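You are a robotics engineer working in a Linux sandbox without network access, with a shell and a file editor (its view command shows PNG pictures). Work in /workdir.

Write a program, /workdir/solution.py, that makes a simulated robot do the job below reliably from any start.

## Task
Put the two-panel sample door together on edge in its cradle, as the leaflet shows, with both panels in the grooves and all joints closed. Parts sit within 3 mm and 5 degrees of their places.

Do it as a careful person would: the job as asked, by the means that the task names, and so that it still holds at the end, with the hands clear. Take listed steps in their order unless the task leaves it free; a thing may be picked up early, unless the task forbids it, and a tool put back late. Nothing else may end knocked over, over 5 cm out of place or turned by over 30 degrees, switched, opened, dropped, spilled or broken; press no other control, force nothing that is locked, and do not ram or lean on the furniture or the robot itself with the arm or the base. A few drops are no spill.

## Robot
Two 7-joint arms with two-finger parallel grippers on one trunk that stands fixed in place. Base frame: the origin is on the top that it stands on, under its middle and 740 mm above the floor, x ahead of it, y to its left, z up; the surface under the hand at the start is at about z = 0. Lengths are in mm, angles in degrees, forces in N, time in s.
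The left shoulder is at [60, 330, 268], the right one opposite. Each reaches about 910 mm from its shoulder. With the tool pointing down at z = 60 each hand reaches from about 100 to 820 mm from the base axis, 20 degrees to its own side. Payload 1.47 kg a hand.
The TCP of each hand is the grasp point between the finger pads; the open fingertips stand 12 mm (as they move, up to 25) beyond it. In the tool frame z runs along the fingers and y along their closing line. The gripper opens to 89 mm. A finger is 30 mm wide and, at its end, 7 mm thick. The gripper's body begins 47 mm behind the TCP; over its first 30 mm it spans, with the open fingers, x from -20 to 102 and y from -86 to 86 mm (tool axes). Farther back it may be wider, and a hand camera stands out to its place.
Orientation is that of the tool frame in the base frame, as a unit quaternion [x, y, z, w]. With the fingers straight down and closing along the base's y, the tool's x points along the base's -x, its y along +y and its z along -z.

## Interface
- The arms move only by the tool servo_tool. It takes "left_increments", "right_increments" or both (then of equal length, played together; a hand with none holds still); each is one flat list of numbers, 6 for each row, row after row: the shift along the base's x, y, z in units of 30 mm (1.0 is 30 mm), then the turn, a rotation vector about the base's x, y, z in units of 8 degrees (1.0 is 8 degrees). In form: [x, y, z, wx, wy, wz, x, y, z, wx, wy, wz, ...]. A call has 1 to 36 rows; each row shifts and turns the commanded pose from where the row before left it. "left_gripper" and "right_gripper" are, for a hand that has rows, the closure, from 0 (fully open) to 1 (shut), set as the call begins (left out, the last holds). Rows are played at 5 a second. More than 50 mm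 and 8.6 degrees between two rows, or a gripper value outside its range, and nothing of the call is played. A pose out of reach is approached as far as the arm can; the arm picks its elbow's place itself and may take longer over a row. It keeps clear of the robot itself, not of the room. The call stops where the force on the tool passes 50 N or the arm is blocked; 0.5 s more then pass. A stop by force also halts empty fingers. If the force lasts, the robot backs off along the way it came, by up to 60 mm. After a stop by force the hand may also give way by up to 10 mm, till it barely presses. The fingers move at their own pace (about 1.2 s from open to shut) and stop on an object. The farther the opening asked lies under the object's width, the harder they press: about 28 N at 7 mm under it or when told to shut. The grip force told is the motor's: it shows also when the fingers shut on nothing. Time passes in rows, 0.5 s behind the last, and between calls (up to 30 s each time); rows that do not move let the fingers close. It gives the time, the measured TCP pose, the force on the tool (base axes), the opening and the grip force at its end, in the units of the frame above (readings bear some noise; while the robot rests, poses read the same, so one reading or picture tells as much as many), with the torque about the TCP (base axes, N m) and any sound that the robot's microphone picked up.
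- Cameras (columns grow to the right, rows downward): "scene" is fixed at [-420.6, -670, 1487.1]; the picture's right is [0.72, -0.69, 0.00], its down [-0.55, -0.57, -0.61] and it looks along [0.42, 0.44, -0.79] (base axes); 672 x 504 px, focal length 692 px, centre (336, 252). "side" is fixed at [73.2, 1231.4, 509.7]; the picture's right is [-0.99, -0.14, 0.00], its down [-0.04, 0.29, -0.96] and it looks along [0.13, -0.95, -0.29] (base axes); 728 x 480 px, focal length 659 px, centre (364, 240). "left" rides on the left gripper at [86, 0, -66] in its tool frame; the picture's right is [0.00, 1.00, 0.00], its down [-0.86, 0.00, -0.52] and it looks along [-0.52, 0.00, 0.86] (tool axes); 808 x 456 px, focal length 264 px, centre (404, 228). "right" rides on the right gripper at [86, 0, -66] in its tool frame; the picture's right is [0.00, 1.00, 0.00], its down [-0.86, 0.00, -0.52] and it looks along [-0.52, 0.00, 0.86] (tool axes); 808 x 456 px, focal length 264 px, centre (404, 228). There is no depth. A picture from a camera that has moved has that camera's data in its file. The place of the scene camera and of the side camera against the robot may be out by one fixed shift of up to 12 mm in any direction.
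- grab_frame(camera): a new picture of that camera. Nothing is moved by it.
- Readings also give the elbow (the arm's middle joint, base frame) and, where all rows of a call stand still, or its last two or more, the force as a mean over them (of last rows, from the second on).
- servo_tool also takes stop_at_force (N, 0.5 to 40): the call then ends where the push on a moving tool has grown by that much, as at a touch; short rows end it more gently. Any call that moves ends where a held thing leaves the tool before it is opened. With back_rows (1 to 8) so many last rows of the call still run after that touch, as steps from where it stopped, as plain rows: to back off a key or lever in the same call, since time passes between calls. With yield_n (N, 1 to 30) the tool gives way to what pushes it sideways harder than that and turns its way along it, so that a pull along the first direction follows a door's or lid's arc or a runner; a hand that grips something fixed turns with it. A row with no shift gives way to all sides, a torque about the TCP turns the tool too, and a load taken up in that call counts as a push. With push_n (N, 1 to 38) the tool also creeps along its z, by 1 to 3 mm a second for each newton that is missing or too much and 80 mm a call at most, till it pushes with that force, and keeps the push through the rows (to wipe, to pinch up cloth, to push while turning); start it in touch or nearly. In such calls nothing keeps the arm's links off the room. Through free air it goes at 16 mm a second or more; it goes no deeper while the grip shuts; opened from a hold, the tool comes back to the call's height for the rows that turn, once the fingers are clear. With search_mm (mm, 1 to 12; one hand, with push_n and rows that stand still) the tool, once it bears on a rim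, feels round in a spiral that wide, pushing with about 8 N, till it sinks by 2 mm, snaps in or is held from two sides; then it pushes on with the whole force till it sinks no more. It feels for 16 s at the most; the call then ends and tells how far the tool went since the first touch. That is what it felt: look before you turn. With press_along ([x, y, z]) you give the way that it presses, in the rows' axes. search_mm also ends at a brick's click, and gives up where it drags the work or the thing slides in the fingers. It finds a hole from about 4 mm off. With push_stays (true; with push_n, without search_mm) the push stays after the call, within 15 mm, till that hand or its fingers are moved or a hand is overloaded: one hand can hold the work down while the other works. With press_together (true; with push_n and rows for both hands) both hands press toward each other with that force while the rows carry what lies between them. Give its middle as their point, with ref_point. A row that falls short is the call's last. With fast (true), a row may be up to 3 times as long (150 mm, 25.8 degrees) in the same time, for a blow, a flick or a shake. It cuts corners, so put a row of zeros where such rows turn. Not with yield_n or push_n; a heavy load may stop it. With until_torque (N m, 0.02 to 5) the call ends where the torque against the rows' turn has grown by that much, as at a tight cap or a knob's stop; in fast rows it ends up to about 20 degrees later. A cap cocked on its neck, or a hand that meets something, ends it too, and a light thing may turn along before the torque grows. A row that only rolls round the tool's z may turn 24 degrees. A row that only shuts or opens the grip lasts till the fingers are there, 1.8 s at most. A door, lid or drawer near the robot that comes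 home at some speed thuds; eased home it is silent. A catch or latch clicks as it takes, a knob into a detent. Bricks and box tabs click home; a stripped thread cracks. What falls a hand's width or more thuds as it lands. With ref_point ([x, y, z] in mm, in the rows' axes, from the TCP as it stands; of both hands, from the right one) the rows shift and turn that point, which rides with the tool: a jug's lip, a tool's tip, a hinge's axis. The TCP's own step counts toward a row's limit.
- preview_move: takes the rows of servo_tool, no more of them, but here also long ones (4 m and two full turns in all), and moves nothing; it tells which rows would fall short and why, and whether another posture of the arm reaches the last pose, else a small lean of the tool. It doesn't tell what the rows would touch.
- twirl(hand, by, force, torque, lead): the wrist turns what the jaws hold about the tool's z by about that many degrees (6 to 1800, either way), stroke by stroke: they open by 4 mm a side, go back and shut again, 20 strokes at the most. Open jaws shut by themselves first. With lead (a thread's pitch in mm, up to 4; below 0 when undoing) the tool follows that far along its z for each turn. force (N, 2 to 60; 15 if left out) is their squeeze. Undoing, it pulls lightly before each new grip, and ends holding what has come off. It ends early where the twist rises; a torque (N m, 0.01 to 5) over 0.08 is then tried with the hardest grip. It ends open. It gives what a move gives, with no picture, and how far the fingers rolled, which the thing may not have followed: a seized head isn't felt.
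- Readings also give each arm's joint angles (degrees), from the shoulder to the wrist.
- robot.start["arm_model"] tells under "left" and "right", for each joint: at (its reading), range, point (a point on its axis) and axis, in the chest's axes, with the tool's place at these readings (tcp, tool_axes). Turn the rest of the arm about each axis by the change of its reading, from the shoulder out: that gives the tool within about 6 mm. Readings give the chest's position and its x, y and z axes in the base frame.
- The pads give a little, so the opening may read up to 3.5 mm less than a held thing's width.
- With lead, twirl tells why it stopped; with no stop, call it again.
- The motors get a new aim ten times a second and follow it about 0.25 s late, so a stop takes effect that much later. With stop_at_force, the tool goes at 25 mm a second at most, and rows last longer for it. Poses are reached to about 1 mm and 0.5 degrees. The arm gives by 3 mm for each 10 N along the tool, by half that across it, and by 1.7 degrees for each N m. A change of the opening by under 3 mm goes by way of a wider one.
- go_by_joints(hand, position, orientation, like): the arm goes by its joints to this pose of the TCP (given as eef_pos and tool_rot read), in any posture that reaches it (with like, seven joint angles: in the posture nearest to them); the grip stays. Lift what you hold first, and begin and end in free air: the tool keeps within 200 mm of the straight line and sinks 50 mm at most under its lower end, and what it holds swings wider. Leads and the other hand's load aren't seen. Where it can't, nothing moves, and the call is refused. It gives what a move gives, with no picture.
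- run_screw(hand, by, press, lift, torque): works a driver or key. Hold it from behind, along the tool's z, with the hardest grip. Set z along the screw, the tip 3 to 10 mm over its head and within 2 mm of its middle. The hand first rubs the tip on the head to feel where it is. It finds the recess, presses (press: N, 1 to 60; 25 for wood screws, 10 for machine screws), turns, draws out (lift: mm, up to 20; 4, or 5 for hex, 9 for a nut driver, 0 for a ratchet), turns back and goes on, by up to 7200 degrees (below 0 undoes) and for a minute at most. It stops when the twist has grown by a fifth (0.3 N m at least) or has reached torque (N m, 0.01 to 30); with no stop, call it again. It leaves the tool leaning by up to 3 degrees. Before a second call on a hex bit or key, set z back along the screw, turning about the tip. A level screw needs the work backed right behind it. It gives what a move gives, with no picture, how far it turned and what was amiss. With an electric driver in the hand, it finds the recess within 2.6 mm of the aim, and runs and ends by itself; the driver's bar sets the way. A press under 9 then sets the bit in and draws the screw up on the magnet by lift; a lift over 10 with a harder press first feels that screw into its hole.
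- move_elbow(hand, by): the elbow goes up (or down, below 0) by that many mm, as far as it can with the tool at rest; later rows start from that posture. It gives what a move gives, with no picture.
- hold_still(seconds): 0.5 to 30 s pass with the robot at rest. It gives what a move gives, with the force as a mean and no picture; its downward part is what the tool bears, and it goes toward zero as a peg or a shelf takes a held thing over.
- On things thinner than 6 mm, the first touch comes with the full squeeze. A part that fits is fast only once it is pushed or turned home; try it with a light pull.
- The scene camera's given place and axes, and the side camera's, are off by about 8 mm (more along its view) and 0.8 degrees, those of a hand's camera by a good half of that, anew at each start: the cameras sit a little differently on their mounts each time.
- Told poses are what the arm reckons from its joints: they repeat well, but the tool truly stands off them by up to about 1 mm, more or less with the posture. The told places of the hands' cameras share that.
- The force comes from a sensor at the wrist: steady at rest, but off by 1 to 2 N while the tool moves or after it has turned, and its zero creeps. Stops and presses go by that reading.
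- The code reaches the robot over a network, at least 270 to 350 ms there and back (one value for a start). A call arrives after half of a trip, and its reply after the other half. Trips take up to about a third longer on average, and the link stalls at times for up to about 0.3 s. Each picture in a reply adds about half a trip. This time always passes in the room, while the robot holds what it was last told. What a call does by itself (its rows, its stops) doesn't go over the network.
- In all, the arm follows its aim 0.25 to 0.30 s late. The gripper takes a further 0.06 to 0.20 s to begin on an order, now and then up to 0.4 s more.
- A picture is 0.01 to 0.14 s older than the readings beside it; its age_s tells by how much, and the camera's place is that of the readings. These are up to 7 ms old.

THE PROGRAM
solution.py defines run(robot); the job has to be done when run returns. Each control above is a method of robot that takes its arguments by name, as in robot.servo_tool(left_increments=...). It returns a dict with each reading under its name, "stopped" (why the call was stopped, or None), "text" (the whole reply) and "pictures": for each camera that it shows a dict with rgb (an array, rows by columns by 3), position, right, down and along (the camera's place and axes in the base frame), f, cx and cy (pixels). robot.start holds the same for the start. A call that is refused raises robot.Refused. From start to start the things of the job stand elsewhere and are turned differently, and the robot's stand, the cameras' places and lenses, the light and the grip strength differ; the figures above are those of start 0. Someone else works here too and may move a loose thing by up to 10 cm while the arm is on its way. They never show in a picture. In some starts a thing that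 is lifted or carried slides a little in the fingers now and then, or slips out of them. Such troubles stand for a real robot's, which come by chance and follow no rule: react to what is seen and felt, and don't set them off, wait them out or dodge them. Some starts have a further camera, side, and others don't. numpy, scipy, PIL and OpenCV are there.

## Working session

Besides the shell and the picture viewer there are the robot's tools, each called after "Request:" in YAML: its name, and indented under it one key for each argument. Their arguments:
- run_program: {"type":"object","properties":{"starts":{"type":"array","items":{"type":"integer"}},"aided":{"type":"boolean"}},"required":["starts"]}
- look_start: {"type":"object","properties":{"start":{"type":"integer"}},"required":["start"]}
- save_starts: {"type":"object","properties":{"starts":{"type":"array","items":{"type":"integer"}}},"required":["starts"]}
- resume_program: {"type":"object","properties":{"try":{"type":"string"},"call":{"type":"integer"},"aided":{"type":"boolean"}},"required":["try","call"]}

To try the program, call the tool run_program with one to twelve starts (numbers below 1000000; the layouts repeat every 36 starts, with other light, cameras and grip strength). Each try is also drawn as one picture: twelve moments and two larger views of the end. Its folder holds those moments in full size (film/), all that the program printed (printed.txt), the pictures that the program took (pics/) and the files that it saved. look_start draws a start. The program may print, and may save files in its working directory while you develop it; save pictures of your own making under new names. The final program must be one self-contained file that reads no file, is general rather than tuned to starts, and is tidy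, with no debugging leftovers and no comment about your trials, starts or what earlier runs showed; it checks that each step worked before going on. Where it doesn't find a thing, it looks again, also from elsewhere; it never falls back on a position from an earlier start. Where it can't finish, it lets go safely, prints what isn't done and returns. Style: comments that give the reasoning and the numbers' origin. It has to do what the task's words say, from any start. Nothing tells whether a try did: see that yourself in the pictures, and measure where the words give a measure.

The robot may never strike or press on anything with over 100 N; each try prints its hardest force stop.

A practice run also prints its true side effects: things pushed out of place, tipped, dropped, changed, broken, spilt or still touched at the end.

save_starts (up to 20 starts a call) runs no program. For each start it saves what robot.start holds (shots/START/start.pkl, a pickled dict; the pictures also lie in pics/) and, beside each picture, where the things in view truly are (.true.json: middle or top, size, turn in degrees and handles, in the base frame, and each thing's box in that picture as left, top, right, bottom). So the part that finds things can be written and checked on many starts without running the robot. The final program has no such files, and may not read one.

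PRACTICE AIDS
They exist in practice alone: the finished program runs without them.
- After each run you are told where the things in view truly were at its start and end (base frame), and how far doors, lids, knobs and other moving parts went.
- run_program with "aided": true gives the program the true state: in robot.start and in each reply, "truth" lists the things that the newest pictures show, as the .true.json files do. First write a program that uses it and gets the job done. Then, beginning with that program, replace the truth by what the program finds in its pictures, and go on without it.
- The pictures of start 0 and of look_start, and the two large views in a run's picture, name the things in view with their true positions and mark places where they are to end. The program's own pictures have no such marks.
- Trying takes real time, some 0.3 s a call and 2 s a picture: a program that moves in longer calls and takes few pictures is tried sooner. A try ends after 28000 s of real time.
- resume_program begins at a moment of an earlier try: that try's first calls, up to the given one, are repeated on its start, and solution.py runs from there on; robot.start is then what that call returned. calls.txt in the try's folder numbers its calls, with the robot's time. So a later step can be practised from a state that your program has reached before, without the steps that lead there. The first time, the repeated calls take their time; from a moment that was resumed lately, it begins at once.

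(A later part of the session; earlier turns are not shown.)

```bash
cd /workdir; cat src/2_vision.py | head -300
```

```text
# ----------------------------------------------------------------------------------------------
# Vision. Straight edges are matched between pictures into lines in space, the known shapes are
# tried along these lines, and the best tries are fitted to the edges to a fraction of a pixel.
# ----------------------------------------------------------------------------------------------

# Spreads (three shifts, three turns) that the fits allow. The first two are the robot's own
# figures for a camera's mount and for the tool's true place against the told one.
MOUNT_SPREAD = np.array([4, 4, 6, 0.5, 0.5, 0.5])
VIEW_SPREAD = np.array([0.6, 0.6, 0.6, 0.1, 0.1, 0.1])
LOOSE = np.array([30, 30, 30, 20, 20, 20.0])
SNUG = np.array([1, 1, 1, 0.3, 0.3, 0.3])
UPRIGHT = np.array([30, 30, 0.02, 0.01, 0.01, 20])
CLEAR_SHARE = 0.66      # of a shape's edges; a false pose doesn't show as many


def told_pose(picture):
    axes = Rotation.from_matrix(np.c_[picture["right"], picture["down"], picture["along"]])
    return pose(picture["position"], axes.as_matrix())


class Camera:
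    """A hand's camera: its told place in the tool frame and the error of that place."""

    def __init__(self, picture, tool):
        self.mount = inverse(tool) @ told_pose(picture)
        self.error, self.table_warmth = np.zeros(6), 0

    def tool_pose(self, eye, target, roll):
        """The tool's pose for a look at the target, which then shows 8 degrees above the
        picture's middle, away from the fingers."""
        along = unit(target - eye)
        right = unit(np.cross(along, EX + 0.01 * EY))
        axes = np.c_[right, np.cross(along, right), along] @ turn(EZ, roll) @ turn(EX, -8)
        return pose(eye, axes) @ inverse(self.mount)

    def takes_in(self, tool, points):
        """Which points lie well inside the picture, and above the fingertips in it."""
        x, y, z = carry(inverse(tool @ self.mount), points).T
        return (np.abs(x) < 1.35 * z) & (y > -0.75 * z) & ((y < 0.1 * z) | (np.abs(x) > 0.6 * z + y))


class View:
    """One picture with its camera's pose. robot_balls mark what the robot itself covers."""

    def __init__(self, camera, picture, robot_balls):
        self.camera, self.told, self.tweak = camera, told_pose(picture), np.zeros(6)
        self.focal, self.centre = picture["f"], np.array([picture["cx"], picture["cy"]]) - 0.5
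        self.rgb = np.ascontiguousarray(picture["rgb"], np.uint8)
        self.size = np.array(self.rgb.shape[1::-1])
        self.robot_balls = robot_balls

    @property
    def pose(self):
        return self.told @ nudge(self.camera.error + self.tweak)

    @property
    def eye(self):
        return self.pose[:3, 3]

    def rays(self, pixels):
        flat = (pixels - self.centre) / self.focal
        return unit(np.concatenate([flat, np.ones_like(flat[..., :1])], -1)) @ self.pose[:3, :3].T

    def project(self, points):
        """Pixels of points; those behind the camera land far outside the picture."""
        where = self.pose
        local = (points - where[:3, 3]) @ where[:3, :3]
        return self.centre + self.focal * local[..., :2] / np.maximum(local[..., 2:], 1e-3)

    def cells(self, pixels):
        """Array indices of pixels. Those outside fall on the rim, where nothing counts as seen."""
        whole = (pixels + 0.5).clip(0, self.size - 1).astype(int)
        return whole[..., 1], whole[..., 0]

    @cached_property
    def clear_to(self):
        """For each pixel, how far its ray goes before it meets the robot."""
        coarse = np.stack(np.meshgrid(*[np.arange(1.5, n, 4) for n in self.size]), -1)
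        rays, clear = self.rays(coarse), np.full(coarse.shape[:2], FAR, np.uint16)
        for offset, radius in zip(self.robot_balls[:, :3] - self.eye, self.robot_balls[:, 3] + 2):
            if length(offset) > radius + 15:        # not the balls round this very camera
                covered = rays @ offset > np.sqrt(offset @ offset - radius ** 2)
                clear[covered] = np.minimum(clear[covered], length(offset) - radius)
        clear = cv2.morphologyEx(clear, cv2.MORPH_OPEN, np.ones((3, 3)))
        clear = cv2.resize(clear, self.size.tolist(), interpolation=cv2.INTER_NEAREST)
        return np.pad(clear[3:-3, 3:-3], 3)

    def sight(self, points):
        """The cells in which points in space lie, and whether they are in view there."""
        cells = self.cells(self.project(points))
        return cells, length(points - self.eye) < self.clear_to[cells]

    @cached_property
    def warmth(self):
        """Red against blue, which tells the kit from the blue table in light and shade alike."""
        red, _, blue = cv2.split(cv2.blur(self.rgb, (3, 3)).astype(np.float32))
        return (red - blue) / (red + blue + 10)

    @cached_property
    def nearness(self):
        """For eight directions of an edge, how near each pixel is to such an edge (0 to 255)."""
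        smooth = cv2.GaussianBlur(self.rgb, (0, 0), 0.7)
        rows, columns = np.nonzero(cv2.Canny(smooth, 40, 90, L2gradient=True))
        slope = (cv2.Sobel(smooth, cv2.CV_32F, 0, 1) - 1j * cv2.Sobel(smooth, cv2.CV_32F, 1, 0))
        double_angle = np.angle((slope[rows, columns] ** 2).sum(1), deg=True)
        maps = []
        for direction in range(0, 360, 45):
            alike = np.abs(wrap(double_angle - direction)) < 45
            canvas = np.ones(self.rgb.shape[:2], np.uint8)
            canvas[rows[alike], columns[alike]] = 0
            maps.append(255 * np.exp(-(cv2.distanceTransform(canvas, cv2.DIST_L2, 3) / 2.2) ** 2))
        return np.array(maps, np.uint8)

    @cached_property
    def strokes(self):
        """End pixels of the straight edges in brightness and in colour."""
        channels = self.rgb[..., 1], (self.warmth * 250 + 110).clip(0, 255).astype(np.uint8)
        found = [cv2.createLineSegmentDetector().detect(c.copy())[0] for c in channels]
        ends = np.concatenate([f for f in found if f is not None] + [np.zeros((0, 1, 4))])
        ends = ends.reshape(-1, 2, 2)
        clear = self.clear_to[self.cells(ends.mean(1))] > self.eye[2] - 50
        return ends[clear & (length(ends[:, 1] - ends[:, 0]) > 18)]

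    def edginess(self, points, tangents):
        """How well edges through points in space show here (0 to 1), and which are in view."""
        pixels = self.project(points)
        way = self.project(points + tangents) - pixels
        direction = np.round(np.arctan2(way[..., 1], way[..., 0]) * 8 / np.pi).astype(int) % 8
        cells = self.cells(pixels)
        in_view = length(points - self.eye) < self.clear_to[cells]
        return self.nearness[(direction, *cells)] / 255, in_view

    def unhidden(self, points, bodies):
        """Which of some points are in view and hidden by none of the bodies."""
        shows = self.sight(points)[1]
        for body in bodies:
            local = carry(inverse(body.pose), np.r_[self.eye[None], points[shows]])
            shows[shows] = ~body.shape.hides(local[0], local[1:])
        return shows

    def visible(self, body, bodies):
        """Indices of the body's edge points that nothing known hides."""
        lifted = body.shape.points + 0.2 * body.shape.outward
        shows = self.unhidden(carry(body.pose, lifted), dict.fromkeys([body, *bodies]))
        if body.shape is PANEL:     # its facets are all of one grey: the outline counts most
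            inner = PANEL.hides(eye := (inverse(body.pose) @ self.pose)[:3, 3], 2 * lifted - eye)
            shows &= ~inner | (np.arange(len(shows)) % 4 == 0)
        return np.flatnonzero(shows)

    def crossings(self, body, index, reach):
        """Look across the body's edges for the picture's, up to `reach` pixels to each side.

        Returns, for each point and each half pixel of that way, the exact offset and the slope
        of the edge there (0 for none), and the directions looked in.
        """
        points = carry(body.pose, body.shape.points[index])
        pixels = self.project(points)
        way = unit(self.project(points + body.shape.tangents[index] @ body.pose[:3, :3].T) - pixels)
        across, steps = way[:, ::-1] * (1, -1), np.arange(-reach - 1, reach + 1.1, 0.5)
        profile = 0
        for aside in (-1, 0, 1):
            spots = (pixels + aside * way)[:, None] + steps[:, None] * across[:, None]
            profile = profile + cv2.remap(self.rgb, spots.astype(np.float32), None,
                                          cv2.INTER_CUBIC, borderMode=cv2.BORDER_REPLICATE) / 3
        # Slopes count against the brightness there, so that edges in the shade weigh as much.
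        profile *= 200 / (profile.mean((1, 2), keepdims=True) + 20)
        slope = length(profile[:, 2:] - profile[:, :-2])
        before, here, after = slope[:, :-2], slope[:, 1:-1], slope[:, 2:]
        offsets = steps[2:-2] + (before - after) / np.minimum(before - 2 * here + after, -1e-6) / 4
        peaks = (here > before) & (here >= after)
        return offsets * peaks, here * peaks, across

    def offsets(self, body, index, reach):
        """Offsets to the likeliest edges, their weights and the directions looked in."""
        offsets, slopes, across = self.crossings(body, index, reach)
        best = np.arange(len(index)), (slopes * np.exp(-2 * (offsets / reach) ** 2)).argmax(1)
        return offsets[best], ((slopes[best] - 10) / 25).clip(0, 1), across     # grain stays under 10

    def rates(self, body, index, across):
        """By how many pixels edge points move across for a nudge of the body, and of the view."""
        relative, points = inverse(self.pose) @ body.pose, body.shape.points[index]
        local = carry(relative, points)
        rate = np.c_[across, -(across * local[:, :2]).sum(1) / local[:, 2]] * self.focal / local[:, 2:]
        own = rate @ relative[:3, :3]
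        by_view = -np.c_[rate, np.radians(np.cross(local, rate))]
        return {body: np.c_[own, np.radians(np.cross(points, own))],
                self: by_view, self.camera: by_view}


def calibrate(views):
    """First estimate of the cameras' mounts: rays to the same spot in two pictures must meet."""
    sift, rays = cv2.SIFT_create(1500, contrastThreshold=0.02), []
    spots = [sift.detectAndCompute(cv2.cvtColor(view.rgb, cv2.COLOR_RGB2GRAY),
                                   np.uint8(view.clear_to == FAR)) for view in views]
    for (a, (keys_a, looks_a)), (b, (keys_b, looks_b)) in itertools.combinations(zip(views, spots), 2):
        if min(len(keys_a), len(keys_b)) > 1 and 60 < length(a.eye - b.eye) < 550:
            pairs = np.array([(keys_a[best.queryIdx].pt, keys_b[best.trainIdx].pt) for best, second
                              in cv2.BFMatcher().knnMatch(looks_a, looks_b, 2)
                              if best.distance < 0.8 * second.distance]).reshape(-1, 2, 2)
            rays.append((a, b, pairs - 0.25))       # SIFT's pixels are a quarter off
    cameras = list(dict.fromkeys(view.camera for view in views))

    def misses(errors):
        for camera, error in zip(cameras, errors.reshape(-1, 6)):
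            camera.error = error * MOUNT_SPREAD
        pixels = [errors / 3]
        for a, b, pairs in rays:
            base, ray_b = unit(b.eye - a.eye), b.rays(pairs[:, 1])
            normal_a, normal_b = np.cross(base, a.rays(pairs[:, 0])), np.cross(base, ray_b)
            pixels.append(a.focal * (normal_a * ray_b).sum(1)
                          / np.hypot(length(normal_a), length(normal_b)))
        return np.concatenate(pixels)

    errors = np.zeros(6 * len(cameras))
    for tolerance in (3, 0.5):
        errors = least_squares(misses, errors, loss="cauchy", f_scale=tolerance, max_nfev=15).x
    log("calibrated", (np.abs(misses(errors)) < 0.5).sum(), len(misses(errors)), *[c.error for c in cameras])  # DEV
    misses(errors)
    for camera in cameras:
        # The table is the bluest thing in view, whatever the camera's colour cast.
        camera.table_warmth = np.median([np.percentile(view.warmth, 15)
                                         for view in views if view.camera is camera])
    for view in views:
        del view.clear_to       # it was drawn for the uncorrected camera


def leap(mover, sights, spread, reach):
    """The nudge of a body or view that brings most points onto edges, of all within reach.

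    Thin shadows and the lips of grooves lie a pixel or two apart and would trap a plain fit.
    """
    tables, rates = [np.zeros((1, 4 * reach + 3))], [np.zeros((1, 6))]
    for view, body, index in sights:
        _, slopes, across = view.crossings(body, index, reach)
        merits = np.pad(np.sqrt(((slopes - 10) / 70).clip(0, 1)), ((0, 0), (1, 1)))
        tables.append(cv2.filter2D(merits, -1, np.array([[0.1, 0.6, 1, 0.6, 0.1]])))
        tables[-1][:, [0, -1]] = 0
        rates.append(view.rates(body, index, across)[mover])
    table, rates = np.concatenate(tables), np.concatenate(rates)
    # Line searches along the six axes and along random mixes that are scaled to show alike.
    normal = rates.T @ rates / len(rates) + np.diag(spread ** -2.0)
    ways = np.random.default_rng(0).multivariate_normal(np.zeros(6), inverse(normal), 24)
    ways = np.r_[np.eye(6), inverse(normal), ways]
    ways /= np.maximum(np.abs(rates @ ways.T).max(0), length(ways / spread))[:, None]
    steps = (np.arange(-reach, reach + 0.1, 0.5)[:, None, None] * ways).reshape(-1, 6)
    best, moves = np.zeros(6), 2 * (steps @ rates.T + reach) + 1.5
    for _ in range(6):
        cells = (moves + 2 * rates @ best).clip(0, 4 * reach + 2).astype(int)
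        merits = table[np.arange(len(table)), cells].sum(1) - length((best + steps) / spread) ** 2
        best = best + steps[merits.argmax()]
    return best


def fit(views, spreads, bodies, reach=4, anchors=(), cameras=()):
    """Move bodies till their edges lie on the pictures', which may be `reach` pixels away.

    spreads: the bodies to move, each with how far it may be off, in its own axes.
    bodies: all that may hide them. anchors: bodies that stay, and so pin down the views, which
    may then shift a little. cameras: those whose mounts are fitted too.
    Returns the spread that is left of each moved body.
    """
    def settle():
        for mover, slot in slots.items():
            if mover in origins:
                mover.pose = origins[mover] @ nudge(drift[slot])
            elif mover in cameras:
                mover.error = drift[slot]
            else:
                mover.tweak = drift[slot]

    loose_views = views if anchors or cameras else []
    movers = {**dict.fromkeys(cameras, MOUNT_SPREAD), **dict.fromkeys(loose_views, VIEW_SPREAD),
              **spreads}
    slots = {mover: np.arange(6) + 6 * i for i, mover in enumerate(movers)}
    prior = np.concatenate(list(movers.values())) ** -2.0
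    origins = {body: body.pose for body in spreads}
    drift = np.concatenate([camera.error for camera in cameras]
                           + [view.tweak for view in loose_views] + [np.zeros(6 * len(spreads))])
    sights = [(view, body, index) for view in views for body in [*spreads, *anchors]
              if len(index := view.visible(body, bodies)) > 2]
    for mover in [*loose_views, *spreads]:
        own = [(view, body, index) for view, body, index in sights
               if body is mover or (view is mover and body in (anchors or spreads))]
        drift[slots[mover]] += leap(mover, own, movers[mover], reach)
        settle()
    for near in (2, 1.5, 1.5, 1.5):     # Gauss-Newton steps
        normal, pull = np.diag(prior), -prior * drift
        for view, body, index in sights:
            offsets, weights, across = view.offsets(body, index, near)
            weights = weights / (1 + (3 * offsets / near) ** 2) ** 2
            rates = view.rates(body, index, across)
            jacobian = np.hstack([rates[mover] for mover in rates if mover in slots])
            slot = np.concatenate([slots[mover] for mover in rates if mover in slots])
            normal[np.ix_(slot, slot)] += jacobian.T @ (jacobian * weights[:, None])
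            pull[slot] += jacobian.T @ (weights * offsets)
        drift += np.linalg.solve(normal, pull)
        settle()
    left = np.sqrt(np.diag(inverse(normal)))
    return {body: left[slots[body]] for body in spreads}
```

```bash
cd /workdir; cat src/2_vision.py | tail -n +301
```

```text
def support(views, body, bodies):
    """How many of the body's edge points show in the pictures, and how many should."""
    shown = expected = 0
    for view in views:
        index = view.visible(body, bodies)
        if len(index):
            offsets, weights, _ = view.offsets(body, index, 1.5)
            shown += (np.minimum(4 * weights, 1) * np.exp(-(offsets / 0.9) ** 4)).sum()
            expected += len(index)
    return shown, expected


def lines_in_space(views):
    """End points of the straight edges on which three views or more agree, the best first."""
    found = []
    for view in views:
        ends, tries = view.rays(view.strokes), []
        normals = unit(np.cross(ends[:, 0], ends[:, 1]))
        for other in views:
            if not 40 < length(other.eye - view.eye) < 600:
                continue
            # A stroke and its camera span a plane; two such planes cut in the edge itself.
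            theirs = other.rays(other.strokes)
            planes = unit(np.cross(theirs[:, 0], theirs[:, 1]))
            depths = (planes @ (other.eye - view.eye)) / (ends @ planes.T + 1e-9)
            heights = view.eye[2] + depths * ends[..., 2:]
            i, j = np.nonzero(((heights > -3) & (heights < 350) & (depths > 60)).all(1)
                              & (np.abs(normals @ planes.T) < 0.985))
            lines = view.eye + depths[i, :, j][..., None] * ends[i]
            way = theirs[j, 1] - theirs[j, 0]
            shares = np.einsum("nek,nk->ne", unit(lines - other.eye) - theirs[j, :1], way)
            shares = np.sort(shares, 1) / (way * way).sum(1, keepdims=True)
            overlap = np.ptp(shares.clip(0, 1), axis=1) / np.maximum(1, np.ptp(shares, axis=1))
            keep = (overlap > 0.4) & (np.abs(length(lines[:, 1] - lines[:, 0]) - 235) < 200)
            tries.append((i[keep], lines[keep]))
        if not tries:
            continue
        stroke, lines = map(np.concatenate, zip(*tries))
        points = np.linspace(lines[:, 0], lines[:, 1], 8, axis=1)
        tangents, merit = unit(lines[:, 1:] - lines[:, :1]), 0
        for other in views:
            shows, in_view = other.edginess(points, tangents)
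            merit = merit + (shows * in_view).mean(1) ** 3 - 0.15 * in_view.mean(1)
        order = np.argsort(-merit)
        best = order[np.unique(stroke[order], return_index=True)[1]]
        found += [(merit[i], lines[i], view.eye) for i in best if merit[i] > 1.3]
    found.sort(key=lambda entry: -entry[0] * np.sqrt(length(entry[1][1] - entry[1][0])))
    rest, distinct = np.reshape([(*line, eye) for _, line, eye in found], (-1, 3, 3)), []
    while len(rest):
        # A better line accounts for every stroke that it runs along in that stroke's picture.
        (a, b, _), rest = rest[0], rest[1:]
        distinct.append((a, b))
        eyes = rest[:, 2:]
        ends, ray_a, ray_b = unit(rest[:, :2] - eyes), unit(a - eyes), unit(b - eyes)
        aside = np.abs((ends * unit(np.cross(ray_a, ray_b))).sum(-1)).max(1)
        along = length(ends - (ray_a + ray_b) / 2) / length(ray_b - ray_a)
        rest = rest[(aside * views[0].focal > 2) | (along.max(1) > 0.9)]
    return np.reshape(distinct, (-1, 2, 3))


def coloured_like(views, shape, points):
    """For sets of points in space, the share of their sightings that has the shape's colour.

    Against the table, wood is warmer by 0.17 to 0.38, primer and paper by 0.12 to 0.24.
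    """
    least, most = (0.08, 0.29) if shape in (PANEL, LEAFLET) else (0.13, 1)
    fitting = seen = 0
    for view in views:
        cells, in_view = view.sight(points)
        warmth = view.warmth[cells] - view.camera.table_warmth
        fitting = fitting + (in_view & (warmth > least) & (warmth < most)).sum(-1)
        seen = seen + in_view.sum(-1)
    return fitting / np.maximum(seen, 2 * points.shape[-2])


def poses_along(shape, line):
    """Poses in which one of the shape's ridges runs along a line, in steps of about 7 mm."""
    def frame(ends):
        way = unit(ends[1] - ends[0])
        side = unit(np.cross(EZ + 1e-6 * EX, way))
        return pose(ends[0], np.c_[way, side, np.cross(way, side)])

    rolls = np.arange(0, 360, 3 if shape is PANEL else 9)
    if shape in FIXTURES:
        level = np.c_[line[:, :2], [line[:, 2].mean()] * 2]
        line, rolls = level, rolls[:int(length(level - line).max() < 3)]
    found = [np.zeros((0, 4, 4))]
    for ridge in shape.ridges:
        whole, seen = length(ridge[1] - ridge[0]), length(line[1] - line[0])
        if 0.3 * whole < seen < whole + 10:
            slides = np.linspace(3, seen - whole - 3, int((whole - seen + 10) / 7) + 2)
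            steps = pose(slides[:, None, None] * EX, turn(EX, rolls)).reshape(-1, 4, 4)
            found.append(frame(line) @ steps @ inverse(frame(ridge)))
    found = np.concatenate(found)
    if shape in FIXTURES:
        found = found[(np.abs(found[:, 2, 3]) < 7) & (found[:, 2, 2] > 0.99)]
        found[:, 2, 3] = 0
    return found


def likeness(views, shape, poses):
    """Quick scores of a stack of poses: the share of the sketch that lies on edges."""
    points, tangents, shows = shape.sketch
    points, tangents = carry(poses, points), tangents @ np.swapaxes(poses[:, :3, :3], 1, 2)
    shown = expected = 0
    for view in views:
        cell = (4 * unit(view.eye - points) @ poses[:, :3, :3] + 4.5).astype(int) @ (81, 9, 1)
        edginess, in_view = view.edginess(points, tangents)
        in_view &= shows[cell, np.arange(points.shape[1])]
        shown, expected = shown + (edginess * in_view).sum(1), expected + in_view.sum(1)
    return shown / (expected + 20)


def sunk(body, bodies, depth):
    """Whether a body would reach that deep into the table or into another body."""
    def enters(a, b):
        local = carry(inverse(b.pose) @ a.pose, a.shape.probes)
        if b.shape in RAILS:        # grooves and mortises may well hold something
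            local = local[np.abs(local[:, 1]) < HALF_WIDE - GROOVE_DEPTH - depth]
        elif b.shape is STILE:
            local = local[local[:, 2] < -depth]
        boxes = [(carry(inverse(frame), local), low, high) for frame, low, high in b.shape.boxes]
        return any(((points > low + depth) & (points < high - depth)).all(1).sum() > 1
                   for points, low, high in boxes)

    return body.points()[:, 2].min() < -depth - 1 or any(
        enters(body, other) or enters(other, body)
        or (other.shape is body.shape is PANEL and length(body.place - other.place) < 25)
        for other in bodies if other is not body)


def afloat(body, bodies):
    """Whether a body would hang in the air, higher up than an unseen part could bear it."""
    points = body.points()
    borne = points[:, 2] < 50
    for other in bodies:
        borne |= other.shape.holds(carry(inverse(other.pose), points), 6)
    round_middle = (points[borne] - body.place) @ (turn(EZ, np.arange(0, 360, 20)) @ EX).T
    return round_middle.max(0, initial=-FAR).min() < -35


def best_along(views, line, shape, bodies):
    """Quick scores and poses of the best few tries of a shape along a line."""
    middle = line.mean(0)
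    views = [view for view in views if view.sight(middle)[1]]
    views = sorted(views, key=lambda view: length(view.eye - middle))[:7]
    core = grid(*np.linspace(shape.low, shape.high, 5)[[1, 3]].T)
    if shape is LEAFLET:
        core = (shape.corners + shape.corners.mean(0)) / 2
    poses = poses_along(shape, line)
    poses = poses[(poses[:, 2, :3] @ shape.corners.T).min(1) + poses[:, 2, 3] > -6]
    poses = poses[coloured_like(views, shape, carry(poses, core)) > 0.65]
    for body in bodies:
        if length(body.points() - middle).min() < 200:
            poses = poses[~body.shape.holds(carry(inverse(body.pose) @ poses, core)).any(1)]
    if not len(poses):
        return []
    scores = likeness(views, shape, poses)
    return [(scores[i], poses[i]) for i in np.argsort(-scores)[:4]]


def best_fit(views, shape, poses, bodies, spread, overlap=2.5):
    """Fit a shape from each of some poses; the body that explains most edges, if any does.

    A true pose shows 0.6 to 0.9 of its edges; the rack shows less while the panels in it
    aren't known. A very good fit may overlap other bodies by more, since what falls against a
    thing also shifts it.
    """
    least = 0.3 if shape is RACK else 0.5
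    best, most = None, 15
    for where in poses:
        body = Body(shape, where)
        for reach in (5, 2):
            fit(views, {body: spread}, bodies, reach)
        shown, expected = support(views, body, bodies)
        body.share = shown / (expected + 1)
        if shown - least * expected > most and not sunk(
                body, bodies, 7 if body.share > CLEAR_SHARE else overlap):
            best, most = body, shown - least * expected
    return best


def distinct(shape, poses, count, by):
    """The first few of some poses that put the shape at least so far from one another."""
    kept = []
    for where in poses:
        corners = carry(where @ np.array(shape.twins), grid(*zip(shape.low, shape.high)))
        if all(length(corners - other).max(1).min() > by for _, other in kept):
            kept.append((where, corners[0]))
            if len(kept) == count:
                break
    return [where for where, _ in kept]


def find(views, lines, shape, bodies, most=1):
    """Up to `most` bodies of a shape that aren't among the known ones, the surest first."""
    points = np.linspace(lines[:, 0], lines[:, 1], 5, axis=1)
    fresh, tries, found = coloured_like(views, shape, points) > 0.15, {}, []
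    while len(found) < most:
        known = bodies + found
        for body in known:
            margin = 12 if body.shape is LEAFLET else 2
            fresh &= body.shape.holds(carry(inverse(body.pose), points), margin).mean(1) < 0.7
        for i in np.flatnonzero(fresh):
            if i not in tries and sum(bool(tries[j]) for j in tries if fresh[j]) < 40:
                tries[i] = best_along(views, lines[i], shape, known)
        ranked = sorted(itertools.chain(*tries.values()), key=lambda entry: -entry[0])
        poses = (where for _, where in ranked if not sunk(Body(shape, where), found, 4)
                 and (shape in FIXTURES or not afloat(Body(shape, where), known)))
        body = best_fit(views, shape, distinct(shape, poses, 10, 6), known,
                        UPRIGHT if shape in FIXTURES else LOOSE)
        if body is None:
            break
        found.append(body)
    return found


def find_near(views, shape, guess, bodies, spread, pivot=(0, 0, 0)):
    """The body at about a guessed pose, or None. spread: how far it may be off, in its own
    axes, where it turns about the pivot."""
    random, pivot, pool = np.random.default_rng(0), pose(pivot), guess[None]
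    for scale in (1, 0.4, 0.15):
        steps = pivot @ nudge(random.normal(size=(400, 6)) * spread * scale) @ inverse(pivot)
        pool = np.r_[pool, pool[np.arange(400) % len(pool)] @ steps]
        pool = pool[np.argsort(-likeness(views, shape, pool))]
        pool = np.array(distinct(shape, pool, 8, 2))
    return best_fit(views, shape, [guess, *pool[:3]], bodies, 3 * np.array(spread, float), 7)


def groove_signs(views, rail, bodies):
    """Evidence for (above 0) or against a groove in each narrow side of a rail.

    Across a plain side the brightness runs evenly, to 0.1 of itself; a groove breaks it by 0.4
    to 1.4.
    """
    signs = np.zeros(2)
    for view, (i, side) in itertools.product(views, enumerate(both(HALF_WIDE + 0.3))):
        points = carry(rail.pose, grid(np.linspace(-6, 6, 9), [side], np.linspace(-55, 55, 23)))
        lanes = view.unhidden(points, bodies).reshape(9, -1).all(0)
        pixels = view.project(points).reshape(9, -1, 2)
        (u, v), (du, dv) = unit(pixels[4, 12] - pixels[4, 10]), pixels[-1, 11] - pixels[0, 11]
        breadth = abs(u * dv - v * du)      # under 4 pixels, blur mixes the side with the rest
        if lanes.sum() > 7 and breadth > 4:
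            profile = np.median(cv2.remap(view.rgb[..., 0], pixels[:, lanes].astype(np.float32),
                                          None, cv2.INTER_LINEAR), 1)
            uneven = np.ptp(profile - np.linspace(*profile[[0, -1]], 9)) / (profile.mean() + 1)
            GROOVE_LOG.append((i, breadth, uneven, profile, lanes.mean()))  # DEV
            signs[i] += lanes.mean() * min(1, breadth / 4 - 1) * np.log(uneven.clip(0.1, 1) / 0.26)
    return signs
```

```bash
cd /workdir; cat dr.sh; ./dr.sh 032 "11 32 33" | cut -c1-220 | head -120
```

```text
#!/bin/sh
# what happened after the first injected drop
for s in $2; do echo "--- $s"; sed -n '/INJECTED/,$p' runs/$1_start$s/log.txt | grep -E "INJECTED|TROUBLE|advance|dragged|\] pick|FORGET" | sed -e 's/ t[0-9]* u[0-9]*\]//; s/array//g; s/\.[0-9]*//g; s/cost.*width//; s/== advance//;s/TROUBLE/!/;s/ -0 / 0 /g;s/\[ /[/g;s/ \]/]/g' | grep -v "has slipped" | cut -c2-${W:-90} | head -${N:-30}; done
--- 11
c284 p67 INJECTED 0 [321 -350 200]
c287 p67 FORGET panel [321 -350 200]
c304 p72  left panel panel [388 -349 78] wanted tilt 88
c310 p74 pick right  6 to [324 44 121] 30 30
c322 p76 INJECTED 0 [428 -227 208]
c325 p76 FORGET panel [428 -227 207]
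c340 p81  left panel panel [324 -316 78] wanted tilt 87
c348 p83 pick left  6 to [324 44 121] 30 30
c390 p93  right panel panel [469 -284 58] wanted tilt 53
c410 p97 dragged [-7 239 0 -0 0 8] off None
c505 p126 ! the right panel is nowhere to be seen
c545 p138  right panel panel [528 -176 66] wanted tilt 60
c555 p141 ! a part lies where no grasp gets it
c555 p141  right panel panel [527 -176 67] wanted tilt 60
c568 p145 FORGET panel [527 -176 67]
c568 p145 ! a part is no longer where it was
c652 p170 ! the right panel is nowhere to be seen
c732 p194 ! the right panel is nowhere to be seen
c812 p218 ! the right panel is nowhere to be seen
--- 32
c297 p71 INJECTED 0 [319 57 173]
c300 p71 FORGET panel [319 57 172]
c315 p76  left panel panel [389 50 78] wanted tilt 88
c331 p80 pick right  19 to [230 40 22] 43 43
c369 p87  left panel panel [357 57 86] wanted tilt 60
c377 p89 pick left  6 to [323 50 78] 14 30
c421 p101  left panel panel [391 50 78] wanted tilt 85
c435 p103 pick left  6 to [325 444 121] 30 30
c451 p105 INJECTED 0 [429 218 234]
c454 p105 FORGET panel [429 218 234]
c469 p110  left panel panel [322 50 78] wanted tilt 90
c479 p112 pick left  6 to [325 444 121] 30 30
c517 p122  right panel panel [503 203 62] wanted tilt 58
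c543 p126 dragged [-43 269 0 -0 0 -3] off None
c561 p131  right panel panel [530 342 66] wanted tilt 60
c573 p135 ! a part lies where no grasp gets it
c573 p135  right panel panel [531 342 67] wanted tilt 60
c589 p139 FORGET panel [531 342 67]
c589 p139 ! a part is no longer where it was
c672 p164 ! the right panel is nowhere to be seen
c752 p188 ! the right panel is nowhere to be seen
c832 p212 ! the right panel is nowhere to be seen
c912 p236 ! the right panel is nowhere to be seen
--- 33
c291 p69 INJECTED 0 [330 76 224]
c294 p69 FORGET panel [330 76 223]
c309 p74  left panel panel [389 50 78] wanted tilt 88
c317 p76 pick left  6 to [324 444 121] 30 30
c329 p78 INJECTED 0 [430 157 200]
c332 p78 FORGET panel [430 156 200]
c347 p83  left panel panel [305 -112 5] wanted tilt 1
c371 p87 dragged [25 -5 0 -0 0 -12] off [0 1 0 0 0 -2]
c371 p87  left panel panel [419 200 24] wanted tilt 22
c379 p89  left panel panel [331 -118 3] wanted tilt 0
c396 p93 dragged [0 32 0 -0 0 2] off [4 -5 0 0 0 0]
c396 p93  left panel panel [419 200 22] wanted tilt 21
c404 p95  left panel panel [335 -91 3] wanted tilt 0
c411 p97 pick left  6 to [324 444 121] 89 30
c432 p99 FORGET panel [334 -88 123]
c448 p104  left panel panel [419 200 22] wanted tilt 20
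c455 p106  left panel panel [334 -120 5] wanted tilt 0
c479 p110 dragged [-0 35 0 -0 0 -0] off [0 -6 0 0 0 -0]
c479 p110  left panel panel [420 200 23] wanted tilt 21
c488 p112  left panel panel [335 -91 3] wanted tilt 0
c495 p114 pick left  6 to [324 444 121] 89 30
c541 p124  right panel panel [418 200 22] wanted tilt 21
c552 p126 ! a part lies where no grasp gets it
c568 p131  right panel panel [420 200 23] wanted tilt 21
c576 p133 ! a part lies where no grasp gets it
c592 p138  right panel panel [420 200 23] wanted tilt 21
c601 p140 ! a part lies where no grasp gets it
c617 p145  right panel panel [420 200 23] wanted tilt 21
c626 p147 ! a part lies where no grasp gets it
c642 p152  right panel panel [420 200 23] wanted tilt 21
```

```bash
cd /workdir; cat src/1_geometry.py; cat x_inject.py; cat src/9_dev.py
```

```text
"""Put the two-panel sample door together in its cradle."""
import contextlib
import itertools
from collections import namedtuple
from functools import cache, cached_property
from operator import itemgetter

import cv2
import numpy as np
from scipy.optimize import least_squares
from scipy.sparse.csgraph import dijkstra
from scipy.spatial import ConvexHull
from scipy.spatial.transform import Rotation


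# ----------------------------------------------------------------------------------------------
# Geometry. Lengths are in mm and angles in degrees; a pose is a 4 x 4 matrix.
# ----------------------------------------------------------------------------------------------

EX, EY, EZ = np.eye(3)
FAR = 2000      # beyond all that matters
first = itemgetter(0)


def turn(axis, degrees):
    """Rotation matrix about a unit axis; a stack of them for an array of angles."""
    k = np.array([[0, -axis[2], axis[1]], [axis[2], 0, -axis[0]], [-axis[1], axis[0], 0]])
    angle = np.radians(np.asarray(degrees, float))[..., None, None]
    return np.eye(3) + np.sin(angle) * k + (1 - np.cos(angle)) * (k @ k)


def pose(place=(0, 0, 0), axes=np.eye(3)):
    place, axes = np.asarray(place, float), np.asarray(axes, float)
    result = np.zeros(np.broadcast_shapes(place.shape[:-1], axes.shape[:-2]) + (4, 4))
    result[..., :3, :3], result[..., :3, 3], result[..., 3, 3] = axes, place, 1
    return result


def inverse(frame):
    return np.linalg.inv(frame)


def carry(frame, points):
    """Points (n, 3) given in a frame, or in each of a stack of frames, in the outer frame."""
    return points @ np.swapaxes(frame[..., :3, :3], -1, -2) + frame[..., None, :3, 3]


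def shifted(frame, by):
    return pose(by) @ frame


def nudge(six):
    """The pose for a shift and a rotation vector."""
    six = np.asarray(six, float)
    return pose(six[..., :3], Rotation.from_rotvec(six[..., 3:], degrees=True).as_matrix())


def difference(start, end):
    """Shift and rotation vector, in the outer frame's axes, that lead from one pose to another."""
    spin = Rotation.from_matrix(end[:3, :3] @ start[:3, :3].T).as_rotvec(degrees=True)
    return np.r_[end[:3, 3] - start[:3, 3], spin]


def between(start, end, share):
    """The pose at that share of the straight way from one pose to another."""
    step = nudge(share * difference(start, end))
    return pose(start[:3, 3] + step[..., :3, 3], step[..., :3, :3] @ start[:3, :3])


def straight_way(start, end, count):
    return between(start, end, np.linspace(0, 1, count)[:, None])


def length(vectors):
    return np.sqrt((np.asarray(vectors) ** 2).sum(-1))


def unit(vectors):
    return vectors / (length(vectors)[..., None] + 1e-12)


def apart(start, end):
    """Distance and angle between two poses."""
    six = difference(start, end)
    return length(six[:3]), length(six[3:])


def wrap(degrees):
    return (degrees + 180) % 360 - 180


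def both(half):
    return -half, half


def grid(xs, ys, zs):
    """All combinations of the coordinates: for three pairs, the corners of a box."""
    return np.array(list(itertools.product(xs, ys, zs)), float)


def bearing(azimuth, elevation):
    return turn(EZ, azimuth) @ turn(EY, -elevation) @ EX


class Shape:
    """A union of convex solids, each given by its corners, with points strung along its edges.

    boxes: corner sets whose bounds stand for the shape in collision checks. Each is kept as a
    frame, a low corner and a high one.
    half_turns: the axes about which a half turn leaves the shape as it was.
    """

    def __init__(self, solids, boxes=None, half_turns=(), spacing=4):
        self.corners = np.concatenate(solids)
        self.low, self.high = self.corners.min(0), self.corners.max(0)
        self.bounds = np.c_[np.r_[np.eye(3), -np.eye(3)], np.r_[-self.high, self.low]]
        self.boxes = [(pose(), box.min(0), box.max(0)) for box in boxes or solids]
        self.twins = [pose()] + [pose(axes=turn(axis, 180)) for axis in half_turns]
        self.faces = [np.unique(ConvexHull(s).equations.round(5), axis=0) for s in solids]
        self.edges = []
        for solid, faces in zip(solids, self.faces):
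            lies_on = np.abs(solid @ faces[:, :3].T + faces[:, 3]) < 0.02
            for i, j in itertools.combinations(range(len(solid)), 2):
                if (lies_on[i] & lies_on[j]).sum() >= 2 and length(solid[j] - solid[i]) > 5:
                    self.edges.append(solid[[i, j]])
        samples = [self._sample_edge(*edge, spacing) for edge in self.edges]
        self.points, self.tangents, self.outward = map(np.concatenate, zip(*samples))
        self.probes = np.r_[self.points, self.points[self.holds(self.points / 2)] / 2]

    def _sample_edge(self, a, b, spacing):
        """Points of a solid's edge at which the whole shape has an edge too.

        A small ring round the point tells: on a flat face half of it lies in the air.
        """
        count, tangent = max(1, round(length(b - a) / spacing)), unit(b - a)
        points = a + np.outer((np.arange(count) + 0.5) / count, b - a)
        ring = turn(tangent, np.arange(0, 360, 5)) @ unit(np.cross(tangent, (0.3, 0.5, 0.8)))
        in_air = ~self.holds(points[:, None] + 0.1 * ring)
        keep = in_air.any(1) & (np.abs(in_air.sum(1) - 36) > 2)
        return points[keep], np.tile(tangent, (keep.sum(), 1)), unit(in_air @ ring)[keep]

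    @cached_property
    def ridges(self):
        """The long outer edges, once for each direction that a half turn doesn't repeat."""
        hull, kept = np.unique(ConvexHull(self.corners).equations.round(5), axis=0), []
        for edge in self.edges + [edge[::-1] for edge in self.edges]:
            outer = (np.abs(edge @ hull[:, :3].T + hull[:, 3]) < 0.02).all(0).sum() >= 2
            if outer and length(edge[1] - edge[0]) > 100 and not any(
                    length(carry(twin, edge) - old).max() < 5 for twin in self.twins for old in kept):
                kept.append(edge)
        return kept

    @cached_property
    def sketch(self):
        """For quick tries: 70 of the edge points, their tangents, and a table of which of them
        show from each of 9 x 9 x 9 directions."""
        index = np.linspace(0, len(self.points) - 1, 70).astype(int)
        lifted = (self.points + 0.2 * self.outward)[index]
        eyes = 5000 * unit(grid(*[range(-4, 5)] * 3))
        shows = np.array([~self.hides(eye, lifted) for eye in eyes])
        return self.points[index], self.tangents[index], shows

    def holds(self, points, margin=1e-3):
        return np.any([(points @ f[:, :3].T + f[:, 3] < margin).all(-1) for f in self.faces], 0)

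    def hides(self, eye, points):
        """Which lines of sight from the eye to the points pass through the shape."""
        def cuts(faces, ends):
            rate = faces[:, :3] @ (ends - eye).T + 1e-12
            share = -(faces[:, :3] @ eye + faces[:, 3])[:, None] / rate
            enters = np.where(rate < 0, share, 0).max(0, initial=0)
            return enters < np.where(rate > 0, share, 1).min(0, initial=1)

        hidden = cuts(self.bounds, points)
        if hidden.any():
            hidden[hidden] = np.any([cuts(faces, points[hidden]) for faces in self.faces], 0)
        return hidden


# ----------------------------------------------------------------------------------------------
# The kit. All sizes were measured in close pictures of it, to about 0.2 mm. In each part's own
# frame x runs through the door's thickness, y along the stiles and z along the rails.
# ----------------------------------------------------------------------------------------------

HALF_THICK, HALF_WIDE = 9.5, 22.5       # stiles and rails are cut from 19 x 45 stock
HALF_GROOVE, GROOVE_DEPTH = 3.65, 8.0
STILE_END, RAIL_PITCH = 170.0, 147.5    # from the stile's middle to its end and outer mortises
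SHOULDER, TENON_TIP = 65.0, 86.0        # from the rail's middle
HALF_PANEL = np.array([3.0, 58.0, 72.0])
CRADLE_FLOOR, CHEEK_TOP = 12.0, 36.0


def make_cradle():
    """A board with two pairs of cheeks and two end stops, each with a 3 x 6 lead-in."""
    solids = [grid(both(37.5), both(195), (0, CRADLE_FLOOR))]
    cheek = np.r_[grid([9.9], (85, 145), (CRADLE_FLOOR, 30)), grid([12.9], (85, 145), [CHEEK_TOP]),
                  grid([30], (85, 145), (CRADLE_FLOOR, CHEEK_TOP))]
    stop = np.r_[grid(both(22), [170.5], (CRADLE_FLOOR, 28)), grid(both(22), [173.5], [34]),
                 grid(both(22), [190], (CRADLE_FLOOR, 34))]
    for end in both(1):
        solids += [cheek * (-1, end, 1), cheek * (1, end, 1), stop * (1, end, 1)]
    return Shape(solids, half_turns=[EZ], spacing=6)


def make_slotted_block():
    cuts = (-90, -63.7), (-56.3, -3.7), (3.7, 56.3), (63.7, 90)
    solids = [grid(both(90), side, (0, 26)) for side in ((-35, -15), (15, 35))]
    solids += [grid(xs, both(15), (0, 26)) for xs in cuts]
    return Shape(solids, [np.concatenate(solids)], [EZ], spacing=6)


def make_rack():
    solids = [grid(xs, both(70), (6, 26)) for xs in ((-58, -35.8), both(28.2), (35.8, 58))]
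    solids.append(grid(both(58), both(70), (0, 6)))
    return Shape(solids, half_turns=[EZ], spacing=6)


def make_stile():
    """The groove opens toward +z; it holds three mortises, 30 long and 24 deep."""
    last, groove, wide = RAIL_PITCH + 15, both(HALF_GROOVE), both(HALF_WIDE)
    solids = [grid(groove, both(last), (-HALF_WIDE, HALF_WIDE - 24))]
    for side in both(1):
        solids += [grid((HALF_GROOVE, HALF_THICK), both(STILE_END), wide) * (side, 1, 1),
                   grid(groove, (last, STILE_END), wide) * (1, side, 1),
                   grid(groove, (15, last - 30), (HALF_WIDE - 24, HALF_WIDE - GROOVE_DEPTH))
                   * (1, side, 1)]
    return Shape(solids, [np.concatenate(solids)], [EZ])


def make_rail(grooved_sides, half_turns):
    """grooved_sides: the signs of y at which the rail's edge has a groove."""
    long = both(SHOULDER)
    core = [side * (HALF_WIDE - GROOVE_DEPTH * (side in grooved_sides)) for side in both(1)]
    face = grid((HALF_GROOVE, HALF_THICK), both(HALF_WIDE), long)
    body = [face, face * (-1, 1, 1), grid(both(HALF_GROOVE), core, long)]
    tenon = np.r_[grid(both(3.3), both(14.6), (SHOULDER, TENON_TIP - 4)),
                  grid(both(1.6), both(12.5), [TENON_TIP])]
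    tenons = [tenon, tenon * (1, 1, -1)]
    return Shape(body + tenons, [np.concatenate(body)] + tenons, half_turns, spacing=3)


def make_panel():
    """A board whose edges are eased from 6 to 3.6 over their last 2."""
    thick, wide, tall = HALF_PANEL
    solid = np.r_[grid(both(thick), both(wide - 2), both(tall - 2)),
                  grid(both(1.8), both(wide), both(tall))]
    return Shape([solid], half_turns=[EX, EY, EZ], spacing=3)


def make_leaflet():
    """An A3 board that leans back by 30 degrees from the front edge of a thin plate, with a
    prop behind it."""
    leaning, board = pose(4 * EZ, turn(EY, 30)), grid((0, 0.5), both(210), (0, 300))
    plate, prop = grid((0, 195), both(212), (-6, 5)), grid((110, 195), both(190), (0, 170))
    leaflet = Shape([carry(leaning, board)], [plate, prop], spacing=10)
    leaflet.boxes.append((leaning, np.array([0, -212, 0]), np.array([20, 212, 303])))
    return leaflet


CRADLE, BLOCK, RACK, LEAFLET = make_cradle(), make_slotted_block(), make_rack(), make_leaflet()
RACK_SLOTS = [pose((x, 0, 6 + HALF_PANEL[2])) for x in both(32)]
STILE, PANEL = make_stile(), make_panel()
RAIL = make_rail((), [EX, EY, EZ])      # any rail, as long as its grooves haven't been seen
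END_RAIL, TWIN_RAIL = make_rail((1,), [EY]), make_rail((-1, 1), [EX, EY, EZ])
RAILS = RAIL, END_RAIL, TWIN_RAIL
FIXTURES = CRADLE, BLOCK, RACK, LEAFLET


class Body:
    """A thing on the table and the pose at which it was last seen."""

    def __init__(self, shape, where):
        self.shape, self.pose = shape, where
        self.share = 0                  # of its edges, that showed when it was found
        self.grooves = np.zeros(2)      # rails: evidence of a groove at -y and at +y

    @property
    def place(self):
        return self.pose[:3, 3]

    def points(self):
        return carry(self.pose, self.shape.points)
# practice only: let a carried panel go, to rehearse the recovery
DROPS = {"left": 2, "done": []}
_leg = Hand.leg
def leg(self, start, end):
    if self.held and self.held.shape is PANEL and DROPS["left"] and not getattr(self.held, "again", False) and self.held.fresh:
        DROPS["left"] -= 1
        rng = np.random.default_rng(int(abs(self.camera.error[0]) * 1e6) + DROPS["left"])
        f = rng.uniform(0, 0.85)
        for k in (0.5, 1):
            _leg(self, self.joints, start + k * f * (end - start))
        ahead = self.arm.tool(start + (f + 0.15) * (end - start))
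        six = difference(self.aim, ahead); six /= max(1, length(six[:3]) / 80, length(six[3:]) / 24)
        self.bench.call("servo_tool", **{f"{self.name}_increments": (six / 4 / ROW_UNITS).tolist() * 4, f"{self.name}_gripper": 0.88})
        self.aim = self.tool
        log("INJECTED", f, (self.tool @ self.grip)[:3, 3])
        self.bench.call("hold_still", seconds=0.5)
        self.open_to(0)
        self.check_hold()
        return False
    return _leg(self, start, end)
Hand.leg = leg
Body.fresh = False
_survey = Bench.survey
def survey(self):
    _survey(self)
    for p in self.having(PANEL): p.fresh = True
Bench.survey = survey
import pickle, time, os
np.set_printoptions(precision=2, suppress=True, linewidth=200)
_T0 = time.time()
_LOG = {"file": None}


def log(*a):
    text = " ".join("%.2f" % x if isinstance(x, (float, np.floating)) else str(x) for x in a)
    if os.environ.get("OFFLINE"):
        print(text)
        return
    with open("log.txt", "a") as f:
        f.write("[c%d p%d t%d u%d] %s\n" % (_LOG.get("call", 0), _LOG.get("pic", -1), _LOG.get("t", 0), time.process_time(), " ".join(text.split())))


def record(*a):
    if os.environ.get("OFFLINE"):
        return
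    def slim(x):
        if isinstance(x, dict):
            return {k: v for k, v in x.items() if k not in ("rgb", "pictures", "text")}
        return x
    with open("record.pkl", "ab") as f:
        pickle.dump([slim(x) for x in a], f)


VERBOSE = False
NAMES = {CRADLE: "cradle", BLOCK: "block", RACK: "rack", LEAFLET: "leaflet", STILE: "stile", PANEL: "panel", RAIL: "rail", END_RAIL: "endrail", TWIN_RAIL: "twin"}
GROOVE_LOG = []
_SEEN = {}


class Spy:
    def __init__(self, robot):
        self.robot, self.start, self.Refused, self.count = robot, robot.start, robot.Refused, 0
        record("start", robot.start, {h: {k: v for k, v in robot.start["pictures"][h].items() if k != "rgb"} for h in ("left", "right")})

    def __getattr__(self, name):
        def call(**arguments):
            reply = getattr(self.robot, name)(**arguments)
            self.count += 1
            _LOG["call"], _LOG["t"] = self.count, reply.get("t", _LOG.get("t", 0))
            if name == "grab_frame":
                _LOG["pic"] = _LOG.get("pic", -1) + 1
                record("truth", _LOG["pic"], reply.get("truth"))
            return reply
        return call


def watch(bench, control):
    extra = {k: v for k, v in bench.state.items() if "sound" in k or "hear" in k}
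    if extra or bench.state["stopped"]:
        log("    text", extra, bench.state["text"][:260].replace("\n", " "))
```

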